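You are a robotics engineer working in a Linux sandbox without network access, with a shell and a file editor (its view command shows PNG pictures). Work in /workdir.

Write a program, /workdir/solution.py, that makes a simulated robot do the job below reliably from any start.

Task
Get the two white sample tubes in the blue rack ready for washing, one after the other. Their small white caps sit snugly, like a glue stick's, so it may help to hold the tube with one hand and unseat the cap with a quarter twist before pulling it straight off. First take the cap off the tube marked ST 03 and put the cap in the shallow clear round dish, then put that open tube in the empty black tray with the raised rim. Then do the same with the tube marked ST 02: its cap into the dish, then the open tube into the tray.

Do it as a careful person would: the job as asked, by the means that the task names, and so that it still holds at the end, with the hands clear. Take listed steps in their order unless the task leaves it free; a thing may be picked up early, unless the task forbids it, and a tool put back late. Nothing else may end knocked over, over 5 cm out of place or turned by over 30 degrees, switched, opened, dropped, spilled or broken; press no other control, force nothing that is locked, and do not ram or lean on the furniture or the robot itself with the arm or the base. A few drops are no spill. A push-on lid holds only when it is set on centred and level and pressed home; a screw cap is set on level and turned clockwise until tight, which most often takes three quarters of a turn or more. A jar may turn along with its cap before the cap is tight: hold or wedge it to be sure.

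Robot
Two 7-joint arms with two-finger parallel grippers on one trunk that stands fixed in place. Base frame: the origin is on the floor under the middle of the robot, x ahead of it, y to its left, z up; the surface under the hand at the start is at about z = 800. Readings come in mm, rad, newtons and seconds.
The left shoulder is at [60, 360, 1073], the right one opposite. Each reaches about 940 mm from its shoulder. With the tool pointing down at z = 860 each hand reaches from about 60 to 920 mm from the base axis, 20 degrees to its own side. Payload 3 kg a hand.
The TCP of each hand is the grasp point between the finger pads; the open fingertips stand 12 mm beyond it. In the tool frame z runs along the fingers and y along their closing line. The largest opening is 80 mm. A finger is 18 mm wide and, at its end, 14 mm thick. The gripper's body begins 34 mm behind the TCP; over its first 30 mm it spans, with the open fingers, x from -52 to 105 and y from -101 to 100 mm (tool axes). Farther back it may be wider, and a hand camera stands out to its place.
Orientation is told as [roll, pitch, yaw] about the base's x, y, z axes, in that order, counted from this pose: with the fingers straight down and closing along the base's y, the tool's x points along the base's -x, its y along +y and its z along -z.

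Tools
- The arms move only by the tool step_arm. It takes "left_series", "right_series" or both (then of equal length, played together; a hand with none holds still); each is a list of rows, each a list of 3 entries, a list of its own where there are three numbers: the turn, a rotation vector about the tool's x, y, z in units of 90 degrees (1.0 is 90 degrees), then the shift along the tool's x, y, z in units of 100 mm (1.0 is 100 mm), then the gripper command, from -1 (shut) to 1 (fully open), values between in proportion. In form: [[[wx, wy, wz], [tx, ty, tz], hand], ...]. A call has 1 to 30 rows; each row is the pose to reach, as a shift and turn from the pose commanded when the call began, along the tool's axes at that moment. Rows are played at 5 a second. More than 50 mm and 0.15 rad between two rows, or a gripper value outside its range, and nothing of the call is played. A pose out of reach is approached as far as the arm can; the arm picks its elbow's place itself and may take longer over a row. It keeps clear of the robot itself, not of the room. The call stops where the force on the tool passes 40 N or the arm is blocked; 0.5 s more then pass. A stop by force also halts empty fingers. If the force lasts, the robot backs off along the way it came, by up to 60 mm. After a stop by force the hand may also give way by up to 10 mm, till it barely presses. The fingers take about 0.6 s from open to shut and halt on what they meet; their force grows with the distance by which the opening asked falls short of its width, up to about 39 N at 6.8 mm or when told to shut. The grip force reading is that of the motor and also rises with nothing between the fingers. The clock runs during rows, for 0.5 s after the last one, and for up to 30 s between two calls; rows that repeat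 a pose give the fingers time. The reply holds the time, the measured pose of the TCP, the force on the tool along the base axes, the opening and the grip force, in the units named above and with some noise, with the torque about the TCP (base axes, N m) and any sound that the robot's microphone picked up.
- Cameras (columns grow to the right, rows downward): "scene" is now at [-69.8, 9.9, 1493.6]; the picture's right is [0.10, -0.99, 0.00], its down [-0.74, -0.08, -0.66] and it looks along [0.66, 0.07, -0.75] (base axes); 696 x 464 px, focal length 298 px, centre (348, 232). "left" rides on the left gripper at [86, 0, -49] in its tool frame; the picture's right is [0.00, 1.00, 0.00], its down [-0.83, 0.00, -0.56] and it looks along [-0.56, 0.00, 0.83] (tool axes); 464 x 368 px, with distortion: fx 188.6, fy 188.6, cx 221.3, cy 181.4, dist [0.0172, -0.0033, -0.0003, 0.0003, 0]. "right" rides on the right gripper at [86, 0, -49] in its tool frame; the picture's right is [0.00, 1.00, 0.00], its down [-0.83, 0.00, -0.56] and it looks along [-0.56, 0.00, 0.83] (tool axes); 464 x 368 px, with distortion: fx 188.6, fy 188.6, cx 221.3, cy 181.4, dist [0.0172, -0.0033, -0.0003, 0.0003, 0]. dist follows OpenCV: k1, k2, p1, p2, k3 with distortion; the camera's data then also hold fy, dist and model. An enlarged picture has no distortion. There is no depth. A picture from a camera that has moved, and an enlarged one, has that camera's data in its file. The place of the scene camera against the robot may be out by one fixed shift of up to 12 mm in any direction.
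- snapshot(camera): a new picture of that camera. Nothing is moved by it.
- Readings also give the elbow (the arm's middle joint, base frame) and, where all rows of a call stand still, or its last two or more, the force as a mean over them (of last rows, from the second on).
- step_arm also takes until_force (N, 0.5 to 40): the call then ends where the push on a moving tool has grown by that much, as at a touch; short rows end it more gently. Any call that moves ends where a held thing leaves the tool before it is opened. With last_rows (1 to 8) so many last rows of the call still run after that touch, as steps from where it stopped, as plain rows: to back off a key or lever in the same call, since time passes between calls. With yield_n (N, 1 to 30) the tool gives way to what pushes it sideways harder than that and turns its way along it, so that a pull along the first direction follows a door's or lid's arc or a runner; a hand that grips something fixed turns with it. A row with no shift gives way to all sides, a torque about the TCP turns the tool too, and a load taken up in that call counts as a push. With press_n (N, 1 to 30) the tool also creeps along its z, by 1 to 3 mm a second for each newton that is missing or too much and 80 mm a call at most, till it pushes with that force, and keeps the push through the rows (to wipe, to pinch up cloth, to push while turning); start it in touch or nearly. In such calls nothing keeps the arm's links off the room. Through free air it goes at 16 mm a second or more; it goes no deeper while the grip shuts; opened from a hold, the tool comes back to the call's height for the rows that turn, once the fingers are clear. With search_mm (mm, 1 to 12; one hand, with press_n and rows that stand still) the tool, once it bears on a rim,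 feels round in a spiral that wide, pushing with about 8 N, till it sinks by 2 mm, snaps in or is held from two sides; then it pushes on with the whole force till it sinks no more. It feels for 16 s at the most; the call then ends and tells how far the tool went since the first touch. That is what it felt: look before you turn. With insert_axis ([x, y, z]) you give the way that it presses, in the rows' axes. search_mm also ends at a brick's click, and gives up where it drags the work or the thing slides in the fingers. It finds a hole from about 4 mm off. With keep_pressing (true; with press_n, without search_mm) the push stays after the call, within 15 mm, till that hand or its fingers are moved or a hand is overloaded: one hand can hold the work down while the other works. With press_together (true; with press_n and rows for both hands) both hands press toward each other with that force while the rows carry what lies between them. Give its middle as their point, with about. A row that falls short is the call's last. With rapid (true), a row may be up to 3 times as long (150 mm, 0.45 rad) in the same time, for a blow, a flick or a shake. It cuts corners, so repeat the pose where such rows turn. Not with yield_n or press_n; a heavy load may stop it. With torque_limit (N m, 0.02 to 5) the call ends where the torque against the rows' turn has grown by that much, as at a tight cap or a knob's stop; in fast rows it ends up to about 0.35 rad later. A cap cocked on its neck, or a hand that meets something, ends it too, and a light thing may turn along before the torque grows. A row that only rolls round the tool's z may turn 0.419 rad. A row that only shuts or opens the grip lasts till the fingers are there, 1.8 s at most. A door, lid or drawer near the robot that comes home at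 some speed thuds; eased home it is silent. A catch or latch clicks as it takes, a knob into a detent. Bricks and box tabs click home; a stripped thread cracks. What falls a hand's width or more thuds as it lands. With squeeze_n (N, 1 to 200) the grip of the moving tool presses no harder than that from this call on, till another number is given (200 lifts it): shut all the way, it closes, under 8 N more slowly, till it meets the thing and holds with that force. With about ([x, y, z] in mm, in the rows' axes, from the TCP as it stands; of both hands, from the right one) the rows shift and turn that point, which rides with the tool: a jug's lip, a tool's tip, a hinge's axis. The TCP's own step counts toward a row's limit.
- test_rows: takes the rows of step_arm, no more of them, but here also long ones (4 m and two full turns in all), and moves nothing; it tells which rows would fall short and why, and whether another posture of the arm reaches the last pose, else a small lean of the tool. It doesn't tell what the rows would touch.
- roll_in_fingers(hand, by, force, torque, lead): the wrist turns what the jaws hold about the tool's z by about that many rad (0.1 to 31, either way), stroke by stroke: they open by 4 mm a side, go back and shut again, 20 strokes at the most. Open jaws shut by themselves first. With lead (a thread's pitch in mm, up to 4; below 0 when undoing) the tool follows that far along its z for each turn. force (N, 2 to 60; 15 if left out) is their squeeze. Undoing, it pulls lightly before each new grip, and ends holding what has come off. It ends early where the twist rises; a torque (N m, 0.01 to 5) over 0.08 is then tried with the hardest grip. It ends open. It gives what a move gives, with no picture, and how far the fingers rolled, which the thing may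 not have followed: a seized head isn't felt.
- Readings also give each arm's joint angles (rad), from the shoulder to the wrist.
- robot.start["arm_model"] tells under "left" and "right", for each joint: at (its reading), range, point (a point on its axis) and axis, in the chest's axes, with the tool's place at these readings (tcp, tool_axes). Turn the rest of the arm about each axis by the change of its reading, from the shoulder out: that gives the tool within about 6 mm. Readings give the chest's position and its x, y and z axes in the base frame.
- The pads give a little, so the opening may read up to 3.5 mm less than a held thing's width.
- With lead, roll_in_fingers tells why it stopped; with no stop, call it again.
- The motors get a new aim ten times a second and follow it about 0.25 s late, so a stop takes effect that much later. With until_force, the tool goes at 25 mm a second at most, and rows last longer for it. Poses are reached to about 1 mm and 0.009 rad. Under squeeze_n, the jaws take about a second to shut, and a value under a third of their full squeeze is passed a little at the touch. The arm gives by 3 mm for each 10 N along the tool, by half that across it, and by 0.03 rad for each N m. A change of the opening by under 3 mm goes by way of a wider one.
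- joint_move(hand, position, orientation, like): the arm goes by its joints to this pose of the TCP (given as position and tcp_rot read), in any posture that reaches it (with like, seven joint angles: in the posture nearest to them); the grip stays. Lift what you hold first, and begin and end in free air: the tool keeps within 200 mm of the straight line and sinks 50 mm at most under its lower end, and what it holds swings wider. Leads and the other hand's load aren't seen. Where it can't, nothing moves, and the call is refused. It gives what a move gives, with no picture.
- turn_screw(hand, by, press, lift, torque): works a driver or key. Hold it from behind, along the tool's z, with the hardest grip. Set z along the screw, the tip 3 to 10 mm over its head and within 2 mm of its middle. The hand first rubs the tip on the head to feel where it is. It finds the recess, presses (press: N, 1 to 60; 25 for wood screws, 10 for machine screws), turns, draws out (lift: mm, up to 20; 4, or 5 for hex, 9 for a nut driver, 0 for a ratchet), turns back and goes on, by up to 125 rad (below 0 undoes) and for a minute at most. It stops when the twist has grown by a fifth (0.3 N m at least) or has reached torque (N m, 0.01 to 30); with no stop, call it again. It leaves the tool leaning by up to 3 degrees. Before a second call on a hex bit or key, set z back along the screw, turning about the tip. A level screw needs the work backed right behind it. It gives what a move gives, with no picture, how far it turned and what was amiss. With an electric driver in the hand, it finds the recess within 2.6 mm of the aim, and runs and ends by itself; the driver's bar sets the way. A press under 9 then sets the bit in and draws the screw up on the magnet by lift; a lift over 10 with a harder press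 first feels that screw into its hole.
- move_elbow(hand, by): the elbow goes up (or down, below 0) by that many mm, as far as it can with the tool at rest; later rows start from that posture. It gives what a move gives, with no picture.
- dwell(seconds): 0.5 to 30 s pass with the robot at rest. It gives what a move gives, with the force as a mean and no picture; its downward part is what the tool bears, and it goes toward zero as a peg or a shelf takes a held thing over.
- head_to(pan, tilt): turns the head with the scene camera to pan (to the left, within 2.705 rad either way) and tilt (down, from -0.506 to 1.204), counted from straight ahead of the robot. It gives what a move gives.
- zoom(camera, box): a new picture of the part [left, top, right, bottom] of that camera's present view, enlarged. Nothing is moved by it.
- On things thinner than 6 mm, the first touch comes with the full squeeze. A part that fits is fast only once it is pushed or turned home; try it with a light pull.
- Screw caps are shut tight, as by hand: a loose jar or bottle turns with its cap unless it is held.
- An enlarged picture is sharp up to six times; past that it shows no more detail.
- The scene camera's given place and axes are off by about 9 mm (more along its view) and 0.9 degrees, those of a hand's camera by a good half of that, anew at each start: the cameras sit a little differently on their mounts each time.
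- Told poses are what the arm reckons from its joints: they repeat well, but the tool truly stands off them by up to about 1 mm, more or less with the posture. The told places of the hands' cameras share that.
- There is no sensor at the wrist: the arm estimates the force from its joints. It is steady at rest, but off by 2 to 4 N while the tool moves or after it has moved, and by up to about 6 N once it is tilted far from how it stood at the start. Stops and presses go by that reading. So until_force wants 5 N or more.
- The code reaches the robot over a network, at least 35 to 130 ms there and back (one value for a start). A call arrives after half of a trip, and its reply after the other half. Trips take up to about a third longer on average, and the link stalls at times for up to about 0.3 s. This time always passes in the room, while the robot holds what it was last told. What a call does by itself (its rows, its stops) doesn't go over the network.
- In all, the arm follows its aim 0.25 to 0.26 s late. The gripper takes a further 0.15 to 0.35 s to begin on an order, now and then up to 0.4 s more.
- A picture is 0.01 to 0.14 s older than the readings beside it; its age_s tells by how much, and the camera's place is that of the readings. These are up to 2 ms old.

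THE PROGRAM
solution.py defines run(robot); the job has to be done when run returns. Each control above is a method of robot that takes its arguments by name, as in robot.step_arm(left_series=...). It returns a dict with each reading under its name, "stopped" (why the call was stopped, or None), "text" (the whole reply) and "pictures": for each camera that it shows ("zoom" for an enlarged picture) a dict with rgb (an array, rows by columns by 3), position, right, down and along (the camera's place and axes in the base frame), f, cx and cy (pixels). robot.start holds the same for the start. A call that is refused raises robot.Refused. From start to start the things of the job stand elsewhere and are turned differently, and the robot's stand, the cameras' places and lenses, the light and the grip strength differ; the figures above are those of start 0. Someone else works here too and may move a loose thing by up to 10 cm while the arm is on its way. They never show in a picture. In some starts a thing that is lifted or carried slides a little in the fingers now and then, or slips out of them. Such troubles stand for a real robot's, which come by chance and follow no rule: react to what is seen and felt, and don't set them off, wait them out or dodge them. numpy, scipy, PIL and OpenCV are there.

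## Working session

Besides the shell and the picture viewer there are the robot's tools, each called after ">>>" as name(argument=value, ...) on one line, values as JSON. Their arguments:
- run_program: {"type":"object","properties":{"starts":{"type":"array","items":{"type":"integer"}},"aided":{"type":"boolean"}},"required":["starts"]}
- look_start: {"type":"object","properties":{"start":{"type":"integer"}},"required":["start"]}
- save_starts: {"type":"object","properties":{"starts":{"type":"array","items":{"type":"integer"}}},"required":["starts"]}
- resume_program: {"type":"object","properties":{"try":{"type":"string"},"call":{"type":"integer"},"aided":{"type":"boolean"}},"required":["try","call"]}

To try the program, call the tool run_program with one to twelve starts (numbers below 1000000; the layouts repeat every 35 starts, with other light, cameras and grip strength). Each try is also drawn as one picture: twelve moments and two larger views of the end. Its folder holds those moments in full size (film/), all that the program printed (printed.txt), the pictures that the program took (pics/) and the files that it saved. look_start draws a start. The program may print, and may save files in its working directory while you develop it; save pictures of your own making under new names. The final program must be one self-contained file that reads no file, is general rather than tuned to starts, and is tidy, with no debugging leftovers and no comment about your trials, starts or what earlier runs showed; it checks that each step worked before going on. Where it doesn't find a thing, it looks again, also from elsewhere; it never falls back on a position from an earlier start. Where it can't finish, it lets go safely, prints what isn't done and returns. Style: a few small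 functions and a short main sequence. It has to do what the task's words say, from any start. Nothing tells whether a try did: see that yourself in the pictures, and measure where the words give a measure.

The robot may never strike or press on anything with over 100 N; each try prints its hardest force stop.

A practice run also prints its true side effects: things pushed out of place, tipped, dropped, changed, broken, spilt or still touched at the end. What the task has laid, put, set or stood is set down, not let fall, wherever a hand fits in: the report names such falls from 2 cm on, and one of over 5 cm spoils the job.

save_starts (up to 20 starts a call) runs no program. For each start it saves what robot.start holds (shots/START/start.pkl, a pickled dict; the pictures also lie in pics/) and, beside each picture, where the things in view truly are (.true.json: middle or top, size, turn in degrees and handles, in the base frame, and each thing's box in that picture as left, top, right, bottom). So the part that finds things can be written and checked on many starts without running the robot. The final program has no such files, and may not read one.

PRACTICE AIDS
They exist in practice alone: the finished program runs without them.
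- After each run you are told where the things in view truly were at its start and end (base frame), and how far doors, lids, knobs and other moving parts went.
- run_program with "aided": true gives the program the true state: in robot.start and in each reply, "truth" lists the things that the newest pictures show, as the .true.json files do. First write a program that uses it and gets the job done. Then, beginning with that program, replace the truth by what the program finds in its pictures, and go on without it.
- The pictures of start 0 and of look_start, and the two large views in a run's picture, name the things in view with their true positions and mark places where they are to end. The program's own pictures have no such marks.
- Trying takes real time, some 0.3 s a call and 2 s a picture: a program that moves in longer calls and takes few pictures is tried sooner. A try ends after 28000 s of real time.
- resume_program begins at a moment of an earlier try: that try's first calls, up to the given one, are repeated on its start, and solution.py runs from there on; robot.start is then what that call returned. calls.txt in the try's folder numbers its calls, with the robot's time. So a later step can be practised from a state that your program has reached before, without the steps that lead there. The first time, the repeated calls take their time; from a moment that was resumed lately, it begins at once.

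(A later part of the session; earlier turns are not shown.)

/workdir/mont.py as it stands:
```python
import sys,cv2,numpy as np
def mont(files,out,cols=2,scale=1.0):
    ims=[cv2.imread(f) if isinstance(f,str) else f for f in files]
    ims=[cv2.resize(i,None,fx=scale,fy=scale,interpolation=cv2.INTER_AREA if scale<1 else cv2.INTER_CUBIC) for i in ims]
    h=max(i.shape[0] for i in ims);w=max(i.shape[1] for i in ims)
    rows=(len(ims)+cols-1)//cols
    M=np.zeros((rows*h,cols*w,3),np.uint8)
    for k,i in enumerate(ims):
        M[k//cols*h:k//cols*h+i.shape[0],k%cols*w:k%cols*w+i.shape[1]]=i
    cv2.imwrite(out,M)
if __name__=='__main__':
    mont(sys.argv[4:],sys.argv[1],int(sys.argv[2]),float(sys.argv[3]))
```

View /workdir/v/a.png

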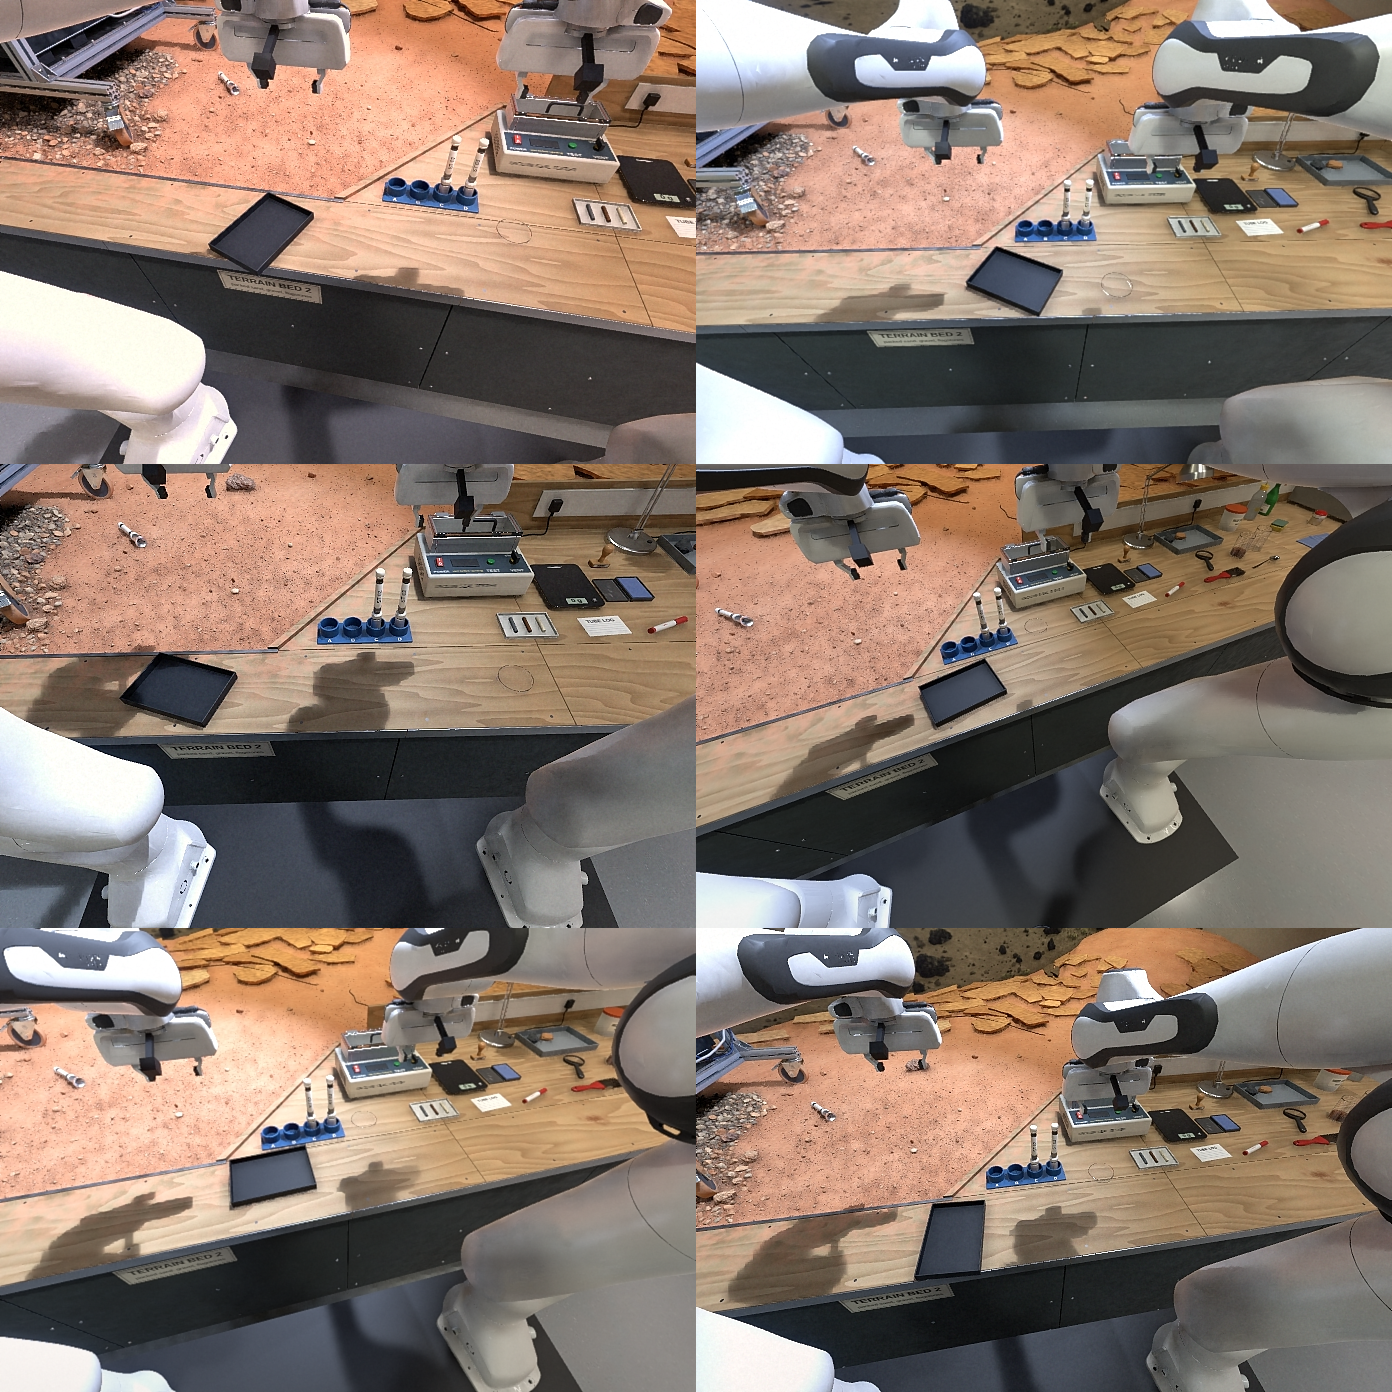

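View /workdir/v/b.png

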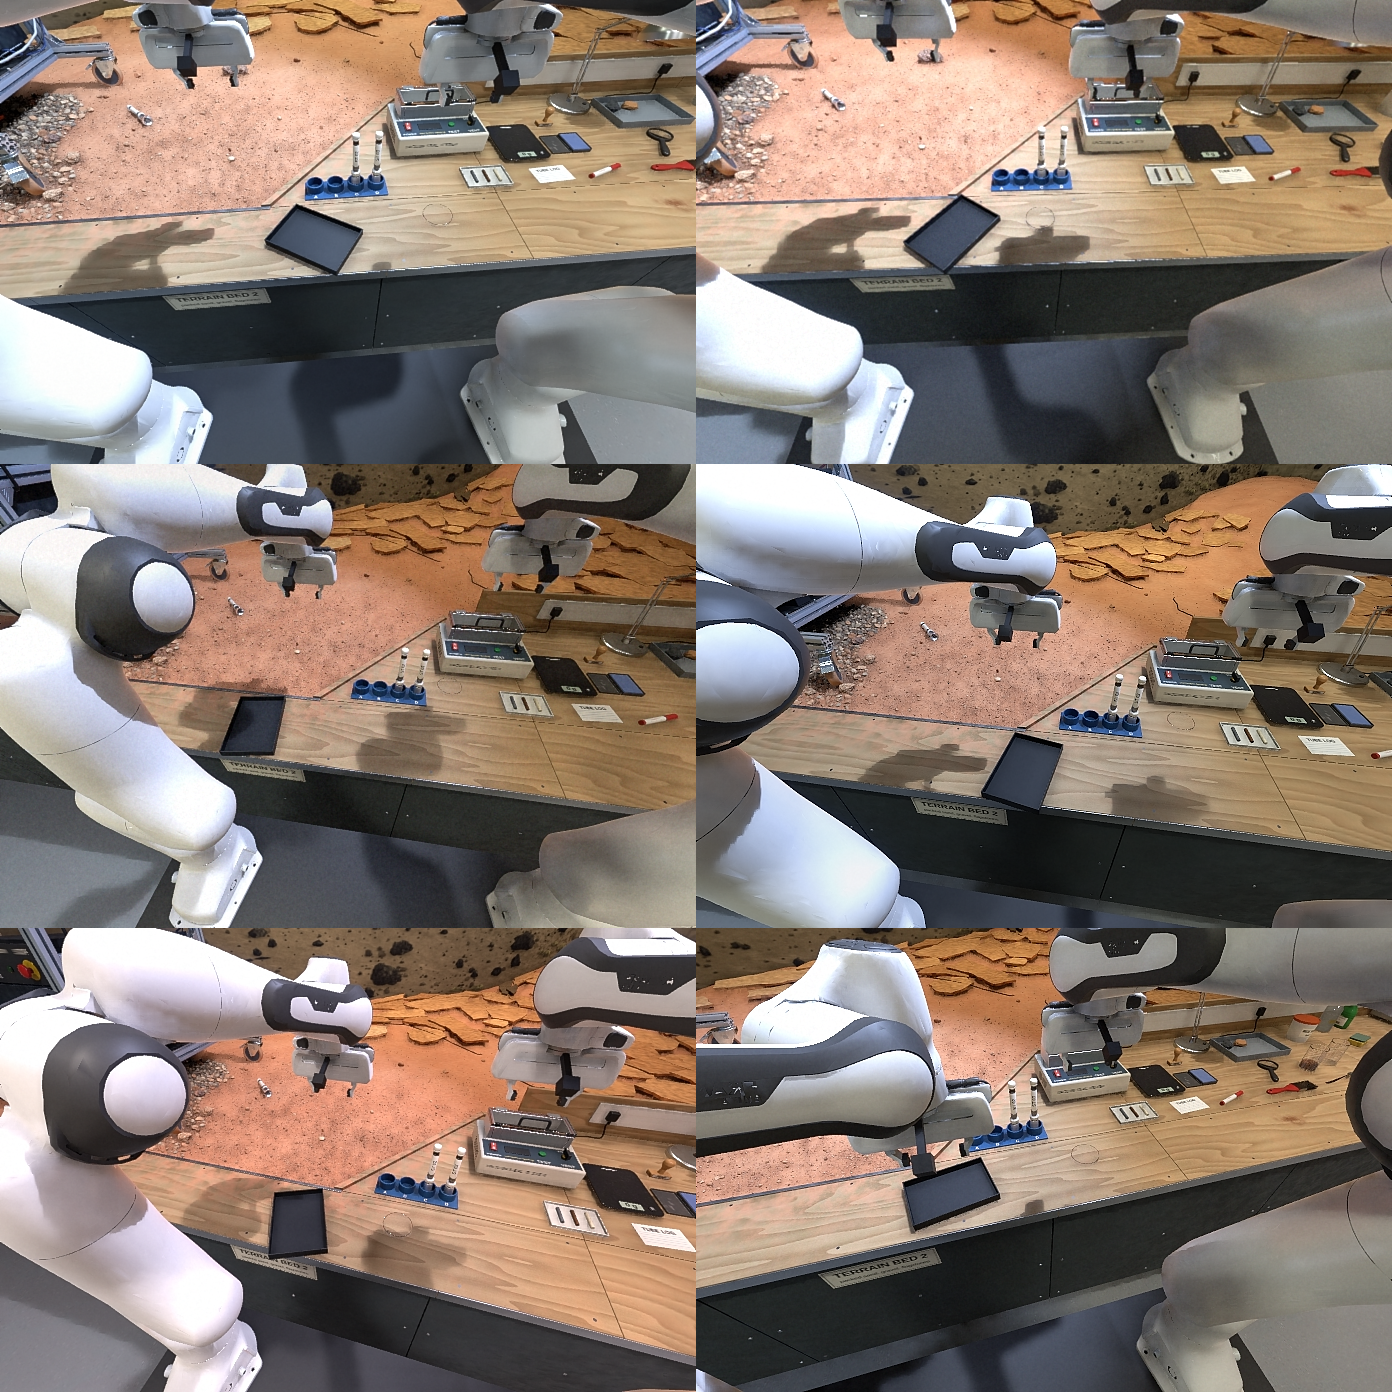

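```bash
cd /workdir; cat > solution.py <<'E'
import numpy as np, pickle
def proj(p,P):
    d=np.array(P,float)-p['position']
    z=d@p['along']
    return p['cx']+p['f']*(d@p['right'])/z, p['cy']+p['f']*(d@p['down'])/z
def run(robot):
    s=robot.start
    print([m for m in dir(robot) if not m.startswith('_')])
    print(s['truth'])
    tr=s['truth']
    if isinstance(tr,dict): tr=tr.get('things',tr)
    p=s['pictures']['scene']
    def z(P,w,h):
        u,v=proj(p,P)
        r=robot.zoom(camera='scene',box=[int(u-w),int(v-h),int(u+w),int(v+h)])
        q=r['pictures']['zoom']
        print({k:(v if k!='rgb' else v.shape) for k,v in q.items()})
        return r
    r=z([684,-131,900],58,39)
    print(r['text']); print(r.keys())
    z([684,-131,900],30,30)
    z([529,-448,807],58,39)
    z([469,239,807],58,39)
    r=robot.zoom(camera='right',box=[250,95,390,190])
    q=r['pictures']['zoom']
    print({k:(v if k!='rgb' else v.shape) for k,v in q.items()})
    r=robot.step_arm(left_series=[[[0,0,0],[0,0,0.1],1]])
    print(r['text'], r.keys(), r['pictures'].keys())
    r=robot.test_rows(left_series=[[[0,1,0],[0,0,1],1]])
    print(r)
    r=robot.dwell(seconds=0.5)
    print(r['text'])
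E
```

```text
(no output)
```

>>> run_program(starts=[0], aided=true)

```text
start 0: the program ran to its end; ended at 2 s after 8 calls; force stops 0; side effects: none; picture: runs/003_start0/film.png
truly, at the start (base frame, mm): sample tube middle [684.0, -164.0, 903.0], turned -105.0 degrees; petri dish middle [529.0, -448.0, 807.0], turned 149.0 degrees; black tube tray top [469.0, 239.0, 802.0], turned 25.0 degrees; sample tube middle [684.0, -98.0, 903.0], turned -80.0 degrees; tube cap middle [684.0, -164.0, 995.0], turned -105.0 degrees; tube cap middle [684.0, -98.0, 995.0], turned -80.0 degrees; tester power switch middle [886.0, -303.0, 891.0], turned to -0.0 degrees (shut 0.0, open 18.0); black tube tray middle [469.0, 239.0, 812.0], turned 25.0 degrees; green test button middle [888.0, -460.0, 890.0], slid to -0.0 (shut 0.0, open 4.0); blue tube rack middle [680.0, -65.0, 819.0], turned -90.0 degrees; grey rock core middle [695.0, -501.0, 809.0], turned -90.0 degrees
truly, at the end (base frame, mm): sample tube middle [684.0, -164.0, 903.0], turned -105.0 degrees; petri dish middle [529.0, -448.0, 807.0], turned 149.0 degrees; black tube tray top [469.0, 239.0, 802.0], turned 25.0 degrees; sample tube middle [684.0, -98.0, 903.0], turned -80.0 degrees; tube cap middle [684.0, -164.0, 995.0], turned -105.0 degrees; tube cap middle [684.0, -98.0, 995.0], turned -80.0 degrees; tester power switch middle [886.0, -303.0, 891.0], turned to -0.0 degrees (shut 0.0, open 18.0); black tube tray middle [469.0, 239.0, 812.0], turned 25.0 degrees; green test button middle [888.0, -460.0, 890.0], slid to -0.0 (shut 0.0, open 4.0); blue tube rack middle [680.0, -65.0, 819.0], turned -90.0 degrees; grey rock core middle [695.0, -501.0, 809.0], turned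 -90.0 degrees
truly, parts that move: tester power switch turns from 0 (shut) to 18 (open) degrees: -0 at the start, -0 to -0 on the way, -0 at the end; green test button slides from 0 (shut) to 4 (open) mm: -0 at the start, -0 to -0 on the way, -0 at the end
h', 'pictures']) dict_keys([])
{'stopped': None, 'text': 'every row is in reach', 'every row is in reach': '', 'truth': [{'name': 'sample tube', 'centre': [684.0, -164.0, 903.0], 'size': [41.0, 41.0, 190.0], 'yaw': -105.0, 'tilt': 0, 'foot_top_z': [808.0, 998.0]}, {'name': 'petri dish', 'centre': [529.0, -448.0, 807.0], 'size': [88.0, 88.0, 14.0], 'yaw': 149.0, 'tilt': 0, 'foot_top_z': [800.0, 814.0]}, {'name': 'black tube tray', 'top': [469.0, 239.0, 802.0], 'size': [154.0, 224.0], 'yaw': 25.0}, {'name': 'sample tube', 'centre': [684.0, -98.0, 903.0], 'size': [41.0, 41.0, 190.0], 'yaw': -80.0, 'tilt': 0, 'foot_top_z': [808.0, 998.0]}, {'name': 'tube cap', 'centre': [684.0, -164.0, 995.0], 'size': [22.0, 22.0, 17.0], 'yaw': -105.0, 'tilt': 0, 'foot_top_z': [986.0, 1003.0]}, {'name': 'tube cap', 'centre': [684.0, -98.0, 995.0], 'size': [22.0, 22.0, 17.0], 'yaw': -80.0, 'tilt': 0, 'foot_top_z': [986.0, 1003.0]}, {'name': 'tester power switch', 'centre': [886.0, -303.0, 891.0], 'moves': 'turns', 'axis': [0.0, 1.0, 0.0], 'pivot': [887.0, -303.0, 887.0], 'now': -0.0, 'shut_open': [0.0, 18.0]}, {'name': 'black tube tray', 'centre': [469.0, 239.0, 812.0], 'size': [160.0, 230.0, 25.0], 'yaw': 25.0, 'tilt': 0, 'foot_top_z': [800.0, 825.0]}, {'name': 'green test button', 'centre': [888.0, -460.0, 890.0], 'moves': 'slides', 'axis': [0.0, 0.0, -1.0], 'now': -0.0, 'shut_open': [0.0, 4.0]}, {'name': 'blue tube rack', 'centre': [680.0, -65.0, 819.0], 'size': [270.0, 84.0, 38.0], 'yaw': -90.0, 'tilt': 0, 'foot_top_z': [800.0, 838.0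]}, {'name': 'grey rock core', 'centre': [695.0, -501.0, 809.0], 'size': [11.0, 11.0, 58.0], 'yaw': -90.0, 'tilt': 90, 'foot_top_z': [803.0, 815.0]}], 'pictures': {}}
t: 2.1
left_position: [508.9, 121.4, 1183.4]
left_tcp_rot: [0.0, 0.0, -0.002]
left_force: [0.5, 0.1, 1.4]
left_mean force: [0.5, 0.08, 1.52]
left_wrist_torque: [-0.05, 0.41, 0.06]
left_grip_width: 80.1
left_finger_force: 0.1
left_joint angles: [0.389, -0.171, 0.091, 1.974, 0.016, 1.337, 0.475]
left_elbow: [82.0, 343.1, 1398.0]
right_position: [630.6, -279.1, 1182.1]
right_tcp_rot: [0.0, 0.0, 0.0]
right_force: [-0.6, 0.3, 0.0]
right_mean force: [-0.55, 0.27, 0.11]
right_wrist_torque: [0.0, -0.04, -0.04]
right_grip_width: 80.1
right_finger_force: 0.0
right_joint angles: [0.098, 0.042, 0.045, 1.73, -0.002, 1.37, 0.143]
right_elbow: [155.0, -347.1, 1384.9]
chest position: [-0.0, 0.0, 1073.0]
chest axes: [[1.0, 0.0, 0.0], [0.0, 1.0, 0.0], [0.0, 0.0, 1.0]]
head pan, tilt: [0.105, 0.846]
```

```bash
cd /workdir; ls -R runs/003_start0; cut -c1-900 runs/003_start0/printed.txt | head -70; cat runs/003_start0/calls.txt
```

```text
runs/003_start0:
calls.txt
film
film.png
pics
printed.txt
solution.py

runs/003_start0/film:
00_0s.png
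01_0s.png
02_0s.png
03_0s.png
04_0s.png
05_0s.png
06_2s.png
07_2s.png
08_2s.png
09_2s.png
10_2s.png
11_2s.png

runs/003_start0/pics:
000_left.json
000_left.png
000_right.json
000_right.png
000_scene.json
000_scene.png
001_zoom.json
001_zoom.png
002_zoom.json
002_zoom.png
003_zoom.json
003_zoom.png
004_zoom.json
004_zoom.png
005_zoom.json
005_zoom.png
['Refused', 'start']
[{'name': 'sample tube', 'centre': [684.0, -164.0, 903.0], 'size': [41.0, 41.0, 190.0], 'yaw': -105.0, 'tilt': 0, 'foot_top_z': [808.0, 998.0]}, {'name': 'petri dish', 'centre': [529.0, -448.0, 807.0], 'size': [88.0, 88.0, 14.0], 'yaw': 149.0, 'tilt': 0, 'foot_top_z': [800.0, 814.0]}, {'name': 'black tube tray', 'top': [469.0, 239.0, 802.0], 'size': [154.0, 224.0], 'yaw': 25.0}, {'name': 'sample tube', 'centre': [684.0, -98.0, 903.0], 'size': [41.0, 41.0, 190.0], 'yaw': -80.0, 'tilt': 0, 'foot_top_z': [808.0, 998.0]}, {'name': 'tube cap', 'centre': [684.0, -164.0, 995.0], 'size': [22.0, 22.0, 17.0], 'yaw': -105.0, 'tilt': 0, 'foot_top_z': [986.0, 1003.0]}, {'name': 'tube cap', 'centre': [684.0, -98.0, 995.0], 'size': [22.0, 22.0, 17.0], 'yaw': -80.0, 'tilt': 0, 'foot_top_z': [986.0, 1003.0]}, {'name': 'tester power switch', 'centre': [886.0, -303.0, 891.0], 'moves': 'turns', 'axis': [0.0
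{'position': array([ -69.8,    9.9, 1493.6]), 'right': array([ 0.1043, -0.9945,  0.    ]), 'down': array([-0.7448, -0.0781, -0.6627]), 'along': array([ 0.6591,  0.0691, -0.7489]), 'f': 1775.5, 'cx': -68.4, 'cy': 535.4, 'age_s': 0.043, 'rgb': (464, 696, 3)}
5.95 times; it has an f, cx and cy of its own
dict_keys(['stopped', 'text', '5.95 times; it has an f, cx and cy of its own', 'truth', 'pictures'])
{'position': array([ -69.8,    9.9, 1493.6]), 'right': array([ 0.1044, -0.9945,  0.    ]), 'down': array([-0.7448, -0.0782, -0.6627]), 'along': array([ 0.6591,  0.0692, -0.7489]), 'f': 2308.2, 'cx': -193.3, 'cy': 626.4, 'age_s': 0.027, 'rgb': (464, 696, 3)}
{'position': array([ -69.8,    9.9, 1493.6]), 'right': array([ 0.1044, -0.9945,  0.    ]), 'down': array([-0.7448, -0.0782, -0.6627]), 'along': array([ 0.6591,  0.0692, -0.7489]), 'f': 1775.5, 'cx': -699.0, 'cy': 142.8, 'age_s': 0.02, 'rgb': (464, 696, 3)}
{'position': array([ -69.8,    9.9, 1493.6]), 'right': array([ 0.1044, -0.9945,  0.    ]), 'down': array([-0.7448, -0.0782, -0.6627]), 'along': array([ 0.6591,  0.0692, -0.7489]), 'f': 1775.5, 'cx': 693.0, 'cy': 160.6, 'age_s': 0.024, 'rgb': (464, 696, 3)}
{'position': array([ 545.4, -278.8, 1231.7]), 'right': array([-2.e-04,  1.e+00, -0.e+00]), 'down': array([8.262e-01, 1.000e-04, 5.633e-01]), 'along': array([ 5.633e-01,  1.000e-04, -8.262e-01]), 'f': 633.7, 'cx': -96.2, 'cy': 317.0, 'age_s': 0.025, 'rgb': (374, 464, 3)}
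t: 1.0
left_position: [508.8, 121.4, 1183.0]
left_tcp_rot: [0.0, 0.0, -0.002]
left_force: [0.4, 0.0, 1.8]
left_wrist_torque: [0.05, 0.35, 0.09]
left_grip_width: 80.1
left_finger_force: 0.0
left_joint angles: [0.389, -0.171, 0.091, 1.974, 0.016, 1.337, 0.475]
left_elbow: [82.0, 343.1, 1398.0]
right_position: [630.6, -279.1, 1182.1]
right_tcp_rot: [0.0, 0.0, 0.0]
right_force: [-0.4, 0.1, 0.2]
right_wrist_torque: [0.02, -0.02, -0.06]
right_grip_width: 80.1
right_finger_force: 0.1
right_joint angles: [0.098, 0.042, 0.045, 1.73, -0.002, 1.37, 0.143]
right_elbow: [155.0, -347.1, 1384.9]
left joints allow a turn about the tool's z of: [4.189, -1.571]
chest position: [-0.0, 0.0, 1073.0]
chest axes: [[1.0, 0.0, 0.0], [0.0, 1.0, 0.0], [0.0, 0.0, 1.0]]
head pan, tilt: [0.105, 0.846] dict_keys(['stopped', 'text', 't', 'left_position', 'left_tcp_rot', 'left_force', 'left_wrist_torque', 'left_grip_width', 'left_finger_force', 'left_joint angles', 'left_elbow', 'right_position', 'right_tcp_rot', 'right_force', 'right_wrist_torque', 'right_grip_width', 'right_finger_force', 'right_joint angles', 'right_elbow', "left joints allow a turn about the tool's z of", 'chest position', 'chest axes', 'head pan, tilt', 'truth', 'pictures']) dict_keys([])
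{'stopped': None, 'text': 'every row is in reach', 'every row is in reach': '', 'truth': [{'name': 'sample tube', 'centre': [684.0, -164.0, 903.0], 'size': [41.0, 41.0, 190.0], 'yaw': -105.0, 'tilt': 0, 'foot_top_z': [808.0, 998.0]}, {'name': 'petri dish', 'centre': [529.0, -448.0, 807.0], 'size': [88.0, 88.0, 14.0], 'yaw': 149.0, 'tilt': 0, 'foot_top_z': [800.0, 814.0]}, {'name': 'black tube tray', 'top': [469.0, 239.0, 802.0], 'size': [154.0, 224.0], 'yaw': 25.0}, {'name': 'sample tube', 'centre': [684.0, -98.0, 903.0], 'size': [41.0, 41.0, 190.0], 'yaw': -80.0, 'tilt': 0, 'foot_top_z': [808.0, 998.0]}, {'name': 'tube cap', 'centre': [684.0, -164.0, 995.0], 'size': [22.0, 22.0, 17.0], 'yaw': -105.0, 'tilt': 0, 'foot_top_z': [986.0, 1003.0]}, {'name': 'tube cap', 'centre': [684.0, -98.0, 995.0], 'size': [22.0, 22.0, 17.0], 'yaw': -80.0, 'tilt': 0, 'foot_top_z': [986.0, 1003.0]}, {'name'
t: 2.1
left_position: [508.9, 121.4, 1183.4]
left_tcp_rot: [0.0, 0.0, -0.002]
left_force: [0.5, 0.1, 1.4]
left_mean force: [0.5, 0.08, 1.52]
left_wrist_torque: [-0.05, 0.41, 0.06]
left_grip_width: 80.1
left_finger_force: 0.1
left_joint angles: [0.389, -0.171, 0.091, 1.974, 0.016, 1.337, 0.475]
left_elbow: [82.0, 343.1, 1398.0]
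right_position: [630.6, -279.1, 1182.1]
right_tcp_rot: [0.0, 0.0, 0.0]
right_force: [-0.6, 0.3, 0.0]
right_mean force: [-0.55, 0.27, 0.11]
right_wrist_torque: [0.0, -0.04, -0.04]
right_grip_width: 80.1
right_finger_force: 0.0
right_joint angles: [0.098, 0.042, 0.045, 1.73, -0.002, 1.37, 0.143]
right_elbow: [155.0, -347.1, 1384.9]
chest position: [-0.0, 0.0, 1073.0]
chest axes: [[1.0, 0.0, 0.0], [0.0, 1.0, 0.0], [0.0, 0.0, 1.0]]
head pan, tilt: [0.105, 0.846]
1 0.0 s zoom
2 0.1 s zoom
3 0.1 s zoom
4 0.2 s zoom
5 0.3 s zoom
6 1.0 s step_arm
7 1.1 s test_rows
8 2.1 s dwell
```

```bash
cd /workdir; python3 mont.py v/a.png 2 1 runs/003_start0/pics/00{1,2,3,4,5}_zoom.png
```

```text
(no output)
```

View /workdir/v/a.png

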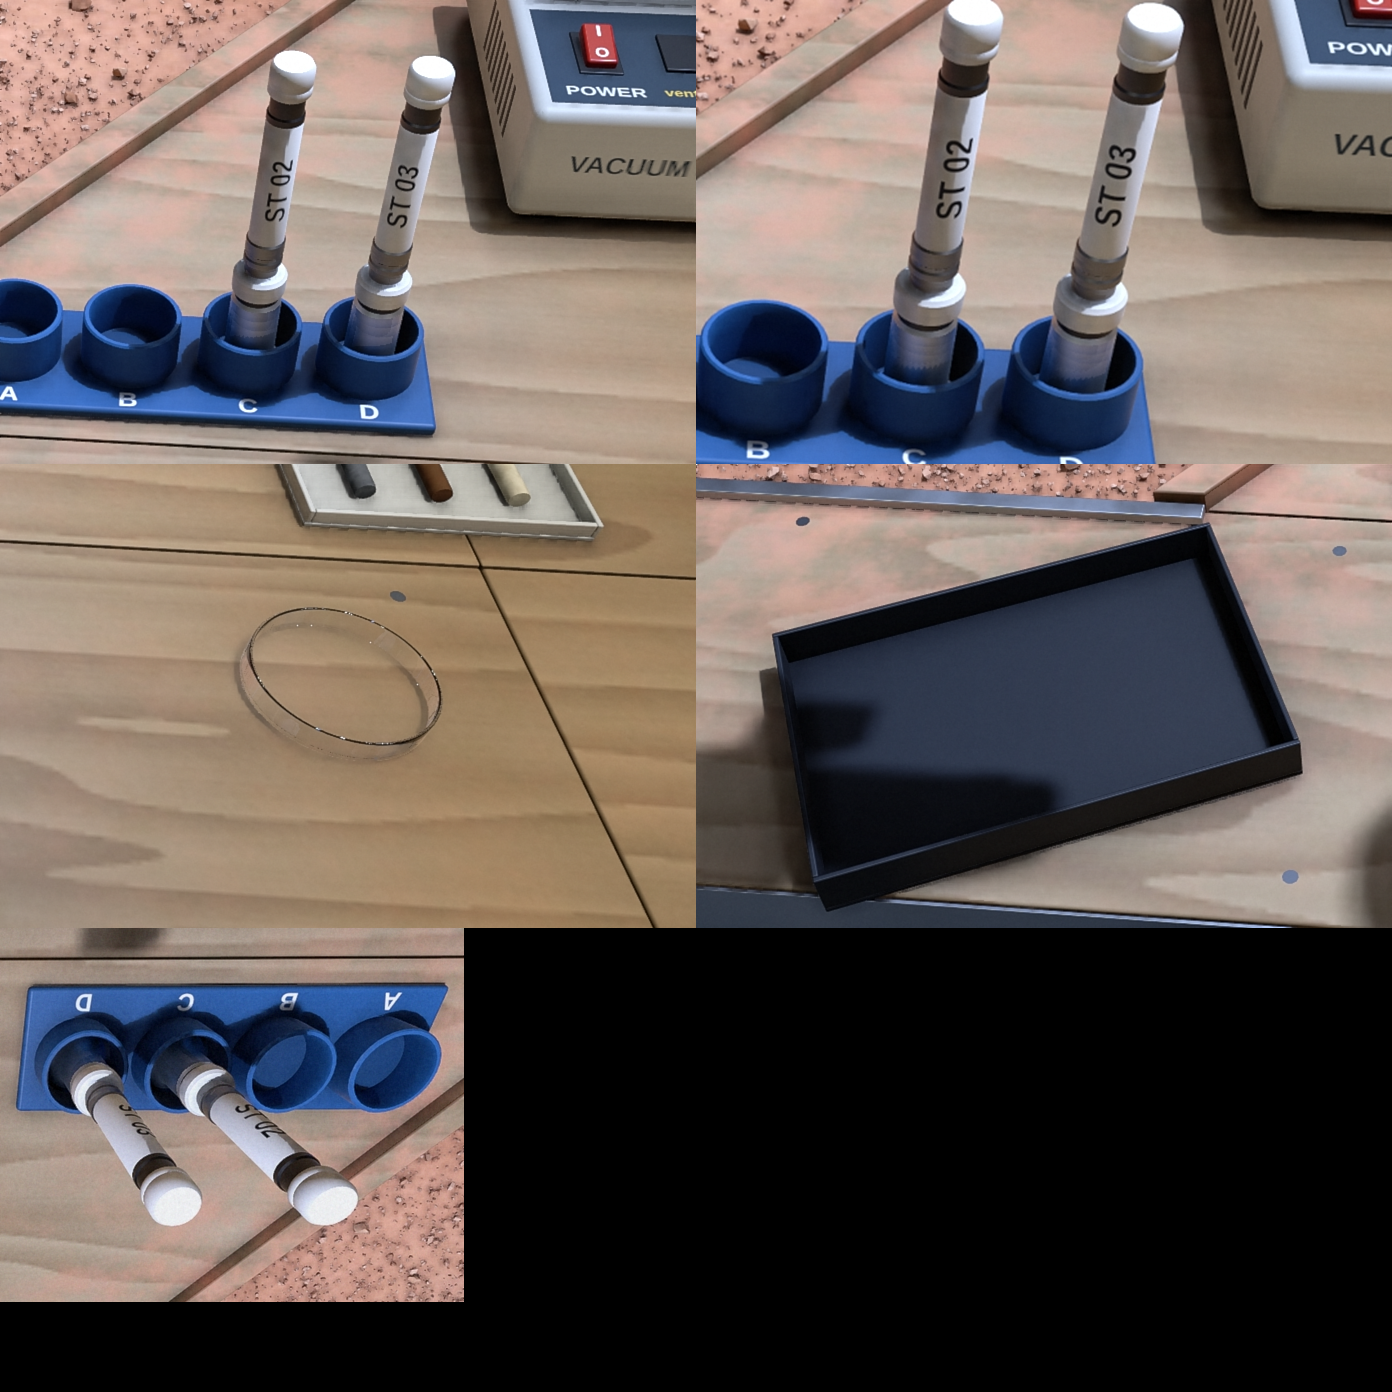

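View /workdir/runs/003_start0/film.png

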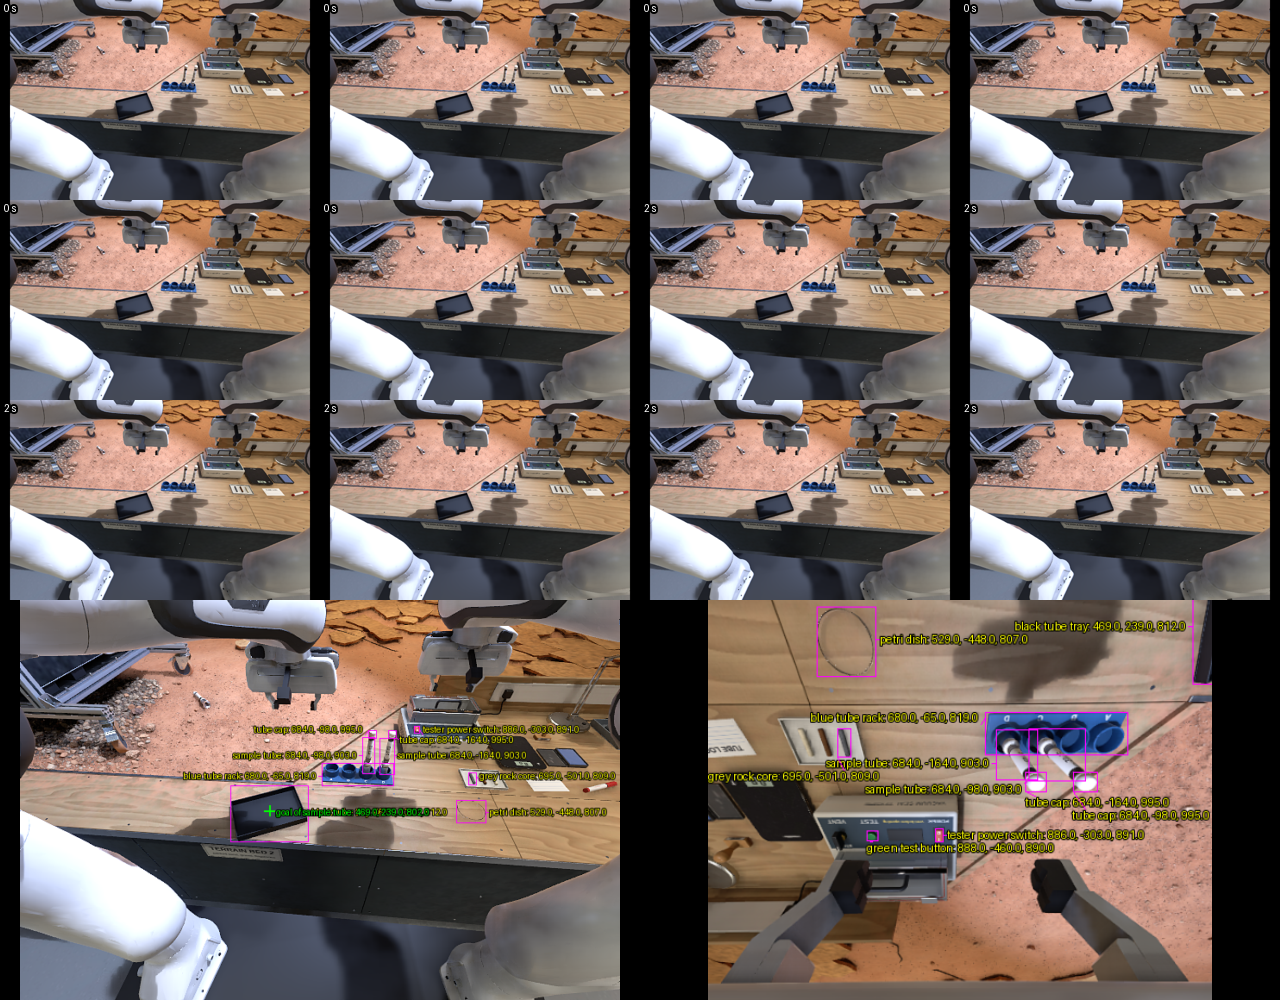

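```bash
cd /workdir; cat > kin.py <<'E'
import numpy as np,pickle
from scipy.spatial.transform import Rotation as Rot
from scipy.optimize import least_squares
M=pickle.load(open('shots/0/start.pkl','rb'))['arm_model']
def fk(h,q,pts=False):
    m=M[h];R=np.eye(3);t=np.zeros(3);P=[]
    for i in range(7):
        p=np.array(m['point'][i]);a=np.array(m['axis'][i]);a/=np.linalg.norm(a)
        P.append(R@p+t+[0,0,1073])
        r=Rot.from_rotvec(a*(q[i]-m['at'][i])).as_matrix()
        t=t+R@(p-r@p);R=R@r
    pos=R@m['tcp']+t+[0,0,1073];A=R@np.array(m['tool_axes']).T
    return (pos,A,P) if pts else (pos,A)
def ik(h,pos,A,q0):
    rg=np.array(M[h]['range'])
    def f(q):
        p,B=fk(h,q)
        return np.r_[(p-pos)/100,Rot.from_matrix(B@A.T).as_rotvec()*2,0.01*(q-q0)]
    s=least_squares(f,np.clip(q0,rg[:,0]+.06,rg[:,1]-.06),bounds=(rg[:,0]+.05,rg[:,1]-.05))
    return s.x,np.linalg.norm(s.fun[:6])
def side(yaw,pitch=0):
    z=np.array([np.cos(yaw)*np.cos(pitch),np.sin(yaw)*np.cos(pitch),-np.sin(pitch)])
    y=np.array([np.sin(yaw),-np.cos(yaw),0]);return np.c_[np.cross(y,z),y,z]
if __name__=='__main__':
    np.set_printoptions(precision=2,suppress=True,linewidth=200)
    for P in [(734,-214),(634,-114),(634,-48),(734,-114),(684,-164)]:
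      for back in (0,120):
        for yaw in (0,-12,-40):
            A=side(np.radians(yaw))
            q,e=ik('left',np.array([*P,905.])-back*A[:,2],A,np.array([.8,.2,.1,1.9,0,0.5,-2.4]))
            pts=fk('left',q,True)[2]
            print(P,back,yaw,q,round(e,3),pts[3].round(),pts[4].round())
E
python3 kin.py
python3 - <<'E'
import cv2,json,numpy as np
p=json.load(open('/workdir/runs/003_start0/pics/002_zoom.json'));im=cv2.imread('/workdir/runs/003_start0/pics/002_zoom.png')
print(p)
cv2.imwrite('/workdir/v/a.png',cv2.resize(im[:,130:520],None,fx=2.6,fy=2.6,interpolation=cv2.INTER_CUBIC))
E
```

```text
(734, -214) 0 0 [ 1.29  1.49 -1.09  0.96 -0.99  0.53 -0.86] 0.0 [ 218.   74. 1061.] [ 527. -147.  962.]
(734, -214) 0 -12 [ 1.15  1.68 -0.91  0.67  1.56 -0.47 -3.56] 0.435 [245. 104. 989.] [ 507. -150.  845.]
(734, -214) 0 -40 [ 0.72  1.68 -0.08  0.45  0.06 -0.53 -3.12] 0.061 [293. 162. 957.] [574. -78. 825.]
(734, -214) 120 0 [ 1.36  1.01 -0.53  1.44 -1.7   0.92 -0.59] 0.0 [ 165.   70. 1180.] [ 407. -165.  978.]
(734, -214) 120 -12 [ 1.57  1.68 -1.08  1.1   1.94 -0.53 -3.58] 0.048 [ 134.   50. 1000.] [ 405. -178.  830.]
(734, -214) 120 -40 [ 1.65  1.68 -1.27  1.71  0.46 -0.53 -1.99] 0.66 [ 113.   43. 1015.] [485.  -2. 895.]
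(634, -114) 0 0 [ 1.85  1.68 -1.45  1.78 -0.89  0.12 -0.55] 0.001 [  52.   36. 1029.] [427. -68. 980.]
(634, -114) 0 -12 [ 1.67  1.65 -1.08  1.62  1.25 -0.53 -2.76] 0.0 [ 103.   42. 1011.] [438. -39. 823.]
(634, -114) 0 -40 [ 1.71  1.68 -1.27  1.81  0.45 -0.53 -1.95] 0.74 [  95.   41. 1015.] [470.  13. 899.]
(634, -114) 120 0 [ 1.2   0.62 -0.16  2.04 -1.98  1.27 -0.41] 0.0 [ 162.  132. 1284.] [307. -79. 986.]
(634, -114) 120 -12 [ 0.97  0.52  0.    2.2  -2.33  1.27 -0.3 ] 0.0 [ 189.  171. 1306.] [320. -21. 989.]
(634, -114) 120 -40 [-0.63  1.68  1.05  2.02 -1.32 -0.53 -3.6 ] 1.084 [352. 485. 998.] [458. 152. 819.]
(634, -48) 0 0 [ 0.94  0.66 -0.15  1.95 -2.22  1.15 -0.36] 0.0 [ 223.  160. 1273.] [427. -17. 987.]
(634, -48) 0 -12 [ 1.75  1.68 -1.15  1.94  0.86 -0.53 -2.25] 0.093 [  77.   41. 1006.] [441.  53. 857.]
(634, -48) 0 -40 [-0.46  1.68  1.1   1.74 -1.19 -0.53 -3.6 ] 0.806 [ 370.  433. 1002.] [524. 119. 823.]
(634, -48) 120 0 [ 1.07  0.51 -0.08  2.23 -2.09  1.32 -0.33] 0.0 [ 174.  165. 1309.] [307. -20. 988.]
(634, -48) 120 -12 [ 0.87  0.43  0.03  2.37 -2.43  1.32 -0.23] 0.0 [ 192.  201. 1326.] [318.  39. 991.]
(634, -48) 120 -40 [-0.83  1.68  1.01  2.14 -1.4  -0.53 -3.6 ] 0.974 [320. 541. 995.] [444. 215. 815.]
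(734, -114) 0 0 [ 1.27  1.68 -1.03  0.92  1.85 -0.53 -3.6 ] 0.279 [220.  86. 997.] [ 515. -117.  835.]
(734, -114) 0 -12 [ 1.26  1.68 -1.02  1.04  1.45 -0.53 -3.21] 0.004 [220.  86. 996.] [530. -76. 818.]
(734, -114) 0 -40 [-0.02  1.68  1.09  1.16 -0.93 -0.53 -3.6 ] 0.417 [ 372.  294. 1001.] [590.  16. 830.]
(734, -114) 120 0 [ 1.1   0.74 -0.23  1.81 -2.07  1.11 -0.43] 0.0 [ 202.  126. 1251.] [407. -77. 985.]
(734, -114) 120 -12 [ 1.77  1.67 -1.12  1.83  1.07 -0.53 -2.48] 0.0 [  73.   41. 1005.] [425.   7. 836.]
(734, -114) 120 -40 [-0.48  1.68  1.1   1.74 -1.2  -0.53 -3.6 ] 0.769 [ 369.  439. 1002.] [528. 128. 823.]
(684, -164) 0 0 [ 1.4   1.66 -1.04  1.    1.9  -0.53 -3.6 ] 0.386 [ 182.   66. 1003.] [ 464. -153.  837.]
(684, -164) 0 -12 [ 1.36  1.68 -1.03  0.96  1.76 -0.53 -3.51] 0.054 [193.  72. 997.] [ 473. -147.  828.]
(684, -164) 0 -40 [ 0.05  1.68  1.09  1.17 -0.92 -0.53 -3.6 ] 0.605 [ 366.  270. 1001.] [559. -26. 830.]
(684, -164) 120 0 [ 1.26  0.78 -0.29  1.77 -1.91  1.13 -0.49] 0.0 [ 167.  102. 1243.] [ 357. -123.  983.]
(684, -164) 120 -12 [ 1.82  1.62 -1.04  1.66  1.5  -0.53 -2.99] 0.001 [  50.   38. 1016.] [367. -83. 818.]
(684, -164) 120 -40 [ 1.88  1.68 -1.25  2.03  0.47 -0.53 -1.9 ] 0.824 [  41.   40. 1013.] [417.  32. 903.]
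{'position': [-69.8, 9.9, 1493.6], 'right': [0.1044, -0.9945, 0.0], 'down': [-0.7448, -0.0782, -0.6627], 'along': [0.6591, 0.0692, -0.7489], 'f': 2308.2, 'cx': -193.3, 'cy': 626.4, 'age_s': 0.027}
```

```bash
cd /workdir; python3 mont.py v/b.png 4 0.75 shots/{1,2,3,5,6,9,10,13}/pics/000_{right,left}.png; python3 - <<'E'
import pickle,numpy as np
for s in range(25):
    d=pickle.load(open(f'/workdir/shots/{s}/start.pkl','rb'))
    o=[]
    for c in ('left','right'):
        p=d['pictures'][c]; o+= [(p['position']-d[c+'_position']).round(0),p['along'].round(2),p['f'],p['cx'],p['cy'],p['rgb'].shape[:2]]
    p=d['pictures']['scene']
    print(s,*o,p['position'],p['f'],p['rgb'].shape, p.get('dist'))
E
```

```text
0 [-86.   0.  49.] [ 0.56 -0.   -0.83] 188.6 221.3 181.4 (368, 464) [-85.   0.  49.] [ 0.56  0.   -0.83] 188.6 221.3 181.4 (368, 464) [ -69.8    9.9 1493.6] 298.5 (464, 696, 3) None
1 [-86.   0.  49.] [ 0.56 -0.   -0.83] 188.6 221.3 181.4 (368, 464) [-86.  -0.  49.] [ 0.56  0.   -0.83] 188.6 221.3 181.4 (368, 464) [ -68.6   17.4 1496.6] 361.0 (464, 696, 3) None
2 [-86.  -0.  49.] [ 0.56  0.   -0.83] 188.6 221.3 181.4 (368, 464) [-86.   1.  50.] [ 0.56  0.   -0.83] 188.6 221.3 181.4 (368, 464) [ -61.6   -3.9 1505.6] 313.9 (464, 696, 3) None
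3 [-86.  -0.  48.] [ 0.56  0.   -0.83] 188.6 221.3 181.4 (368, 464) [-85.  -0.  50.] [ 0.56 -0.   -0.83] 188.6 221.3 181.4 (368, 464) [-7.7100e+01 -1.4000e+00  1.4839e+03] 337.1 (464, 696, 3) None
4 [-86.   0.  48.] [ 0.56 -0.   -0.83] 188.6 221.3 181.4 (368, 464) [-86.  -1.  49.] [ 0.56 -0.   -0.83] 188.6 221.3 181.4 (368, 464) [ -72.9   -9.8 1489.4] 277.2 (464, 696, 3) None
5 [-86.  -0.  49.] [ 0.56 -0.   -0.83] 188.6 221.3 181.4 (368, 464) [-85.   1.  50.] [ 0.56  0.   -0.83] 188.6 221.3 181.4 (368, 464) [ -82.9  -37.1 1486.5] 266.6 (464, 696, 3) None
6 [-86.   0.  49.] [ 0.56 -0.   -0.83] 188.6 221.3 181.4 (368, 464) [-87.   0.  50.] [ 0.56 -0.   -0.83] 188.6 221.3 181.4 (368, 464) [ -71.   -22.2 1494.8] 300.4 (464, 696, 3) None
7 [-86.   0.  49.] [ 0.56  0.   -0.83] 188.6 221.3 181.4 (368, 464) [-86.  -0.  50.] [ 0.56  0.   -0.83] 188.6 221.3 181.4 (368, 464) [ -76.1   19.4 1487.5] 290.1 (464, 696, 3) None
8 [-86.  -0.  48.] [ 0.56 -0.   -0.83] 188.6 221.3 181.4 (368, 464) [-86.   1.  49.] [ 0.56  0.   -0.83] 188.6 221.3 181.4 (368, 464) [ -74.5   33.  1494.3] 316.5 (464, 696, 3) None
9 [-86.   0.  49.] [ 0.56  0.   -0.83] 188.6 221.3 181.4 (368, 464) [-86.  -1.  50.] [ 0.56  0.   -0.83] 188.6 221.3 181.4 (368, 464) [ -62.9  -16.6 1505.6] 285.2 (464, 696, 3) None
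10 [-86.  -0.  49.] [ 0.56 -0.   -0.83] 188.6 221.3 181.4 (368, 464) [-86.   1.  50.] [ 0.56 -0.   -0.83] 188.6 221.3 181.4 (368, 464) [ -70.8   -8.4 1492. ] 305.3 (464, 696, 3) None
11 [-86.  -0.  48.] [ 0.56 -0.   -0.83] 188.6 221.3 181.4 (368, 464) [-86.   1.  50.] [ 0.56 -0.   -0.83] 188.6 221.3 181.4 (368, 464) [ -79.2    5.4 1481.8] 293.2 (464, 696, 3) None
12 [-86.   0.  49.] [ 0.56 -0.   -0.83] 188.6 221.3 181.4 (368, 464) [-87.  -0.  50.] [ 0.56  0.   -0.83] 188.6 221.3 181.4 (368, 464) [ -70.7  -11.9 1492.6] 350.8 (464, 696, 3) None
13 [-86.   0.  49.] [ 0.56  0.   -0.83] 188.6 221.3 181.4 (368, 464) [-86.   1.  50.] [ 0.56  0.   -0.83] 188.6 221.3 181.4 (368, 464) [ -74.    -5.4 1487.7] 299.2 (464, 696, 3) None
14 [-86.  -0.  49.] [ 0.56 -0.   -0.83] 188.6 221.3 181.4 (368, 464) [-86.  -0.  49.] [ 0.56  0.   -0.83] 188.6 221.3 181.4 (368, 464) [ -67.    15.  1498.3] 267.3 (464, 696, 3) None
15 [-86.   0.  49.] [ 0.56  0.   -0.83] 188.6 221.3 181.4 (368, 464) [-87.   1.  50.] [ 0.56 -0.   -0.83] 188.6 221.3 181.4 (368, 464) [ -69.6   -1.6 1493.2] 296.4 (464, 696, 3) None
16 [-86.   0.  49.] [ 0.56 -0.   -0.83] 188.6 221.3 181.4 (368, 464) [-86.  -0.  49.] [ 0.56 -0.   -0.83] 188.6 221.3 181.4 (368, 464) [ -61.    15.  1508.6] 299.5 (464, 696, 3) None
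17 [-86.  -0.  49.] [ 0.56  0.   -0.83] 188.6 221.3 181.4 (368, 464) [-85.  -0.  50.] [ 0.56  0.   -0.83] 188.6 221.3 181.4 (368, 464) [ -64.5   28.6 1507.3] 287.3 (464, 696, 3) None
18 [-86.  -0.  49.] [ 0.56 -0.   -0.83] 188.6 221.3 181.4 (368, 464) [-86.   0.  50.] [ 0.56  0.   -0.83] 188.6 221.3 181.4 (368, 464) [ -69.9    7.7 1493.1] 271.7 (464, 696, 3) None
19 [-86.  -0.  49.] [ 0.56 -0.   -0.83] 188.6 221.3 181.4 (368, 464) [-86.   1.  49.] [ 0.56 -0.   -0.83] 188.6 221.3 181.4 (368, 464) [ -69.2  -26.3 1498.8] 312.5 (464, 696, 3) None
20 [-86.   0.  49.] [ 0.56 -0.   -0.83] 188.6 221.3 181.4 (368, 464) [-86.   0.  50.] [ 0.56 -0.   -0.83] 188.6 221.3 181.4 (368, 464) [ -77.2  -14.4 1485.1] 298.2 (464, 696, 3) None
21 [-86.   0.  49.] [ 0.56 -0.   -0.83] 188.6 221.3 181.4 (368, 464) [-86.   0.  49.] [ 0.56 -0.   -0.83] 188.6 221.3 181.4 (368, 464) [ -78.6  -28.8 1487.7] 293.7 (464, 696, 3) None
22 [-86.  -0.  49.] [ 0.56  0.   -0.83] 188.6 221.3 181.4 (368, 464) [-86.  -0.  50.] [ 0.56 -0.   -0.83] 188.6 221.3 181.4 (368, 464) [-6.1200e+01 -1.2000e+00  1.5062e+03] 344.5 (464, 696, 3) None
23 [-86.   0.  49.] [ 0.56 -0.   -0.83] 188.6 221.3 181.4 (368, 464) [-87.  -1.  50.] [ 0.56 -0.   -0.83] 188.6 221.3 181.4 (368, 464) [ -62.1  -12.1 1505.9] 344.3 (464, 696, 3) None
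24 [-86.   0.  48.] [ 0.56 -0.   -0.83] 188.6 221.3 181.4 (368, 464) [-86.   1.  50.] [ 0.56 -0.   -0.83] 188.6 221.3 181.4 (368, 464) [ -62.6  -13.7 1505.3] 300.1 (464, 696, 3) None
```

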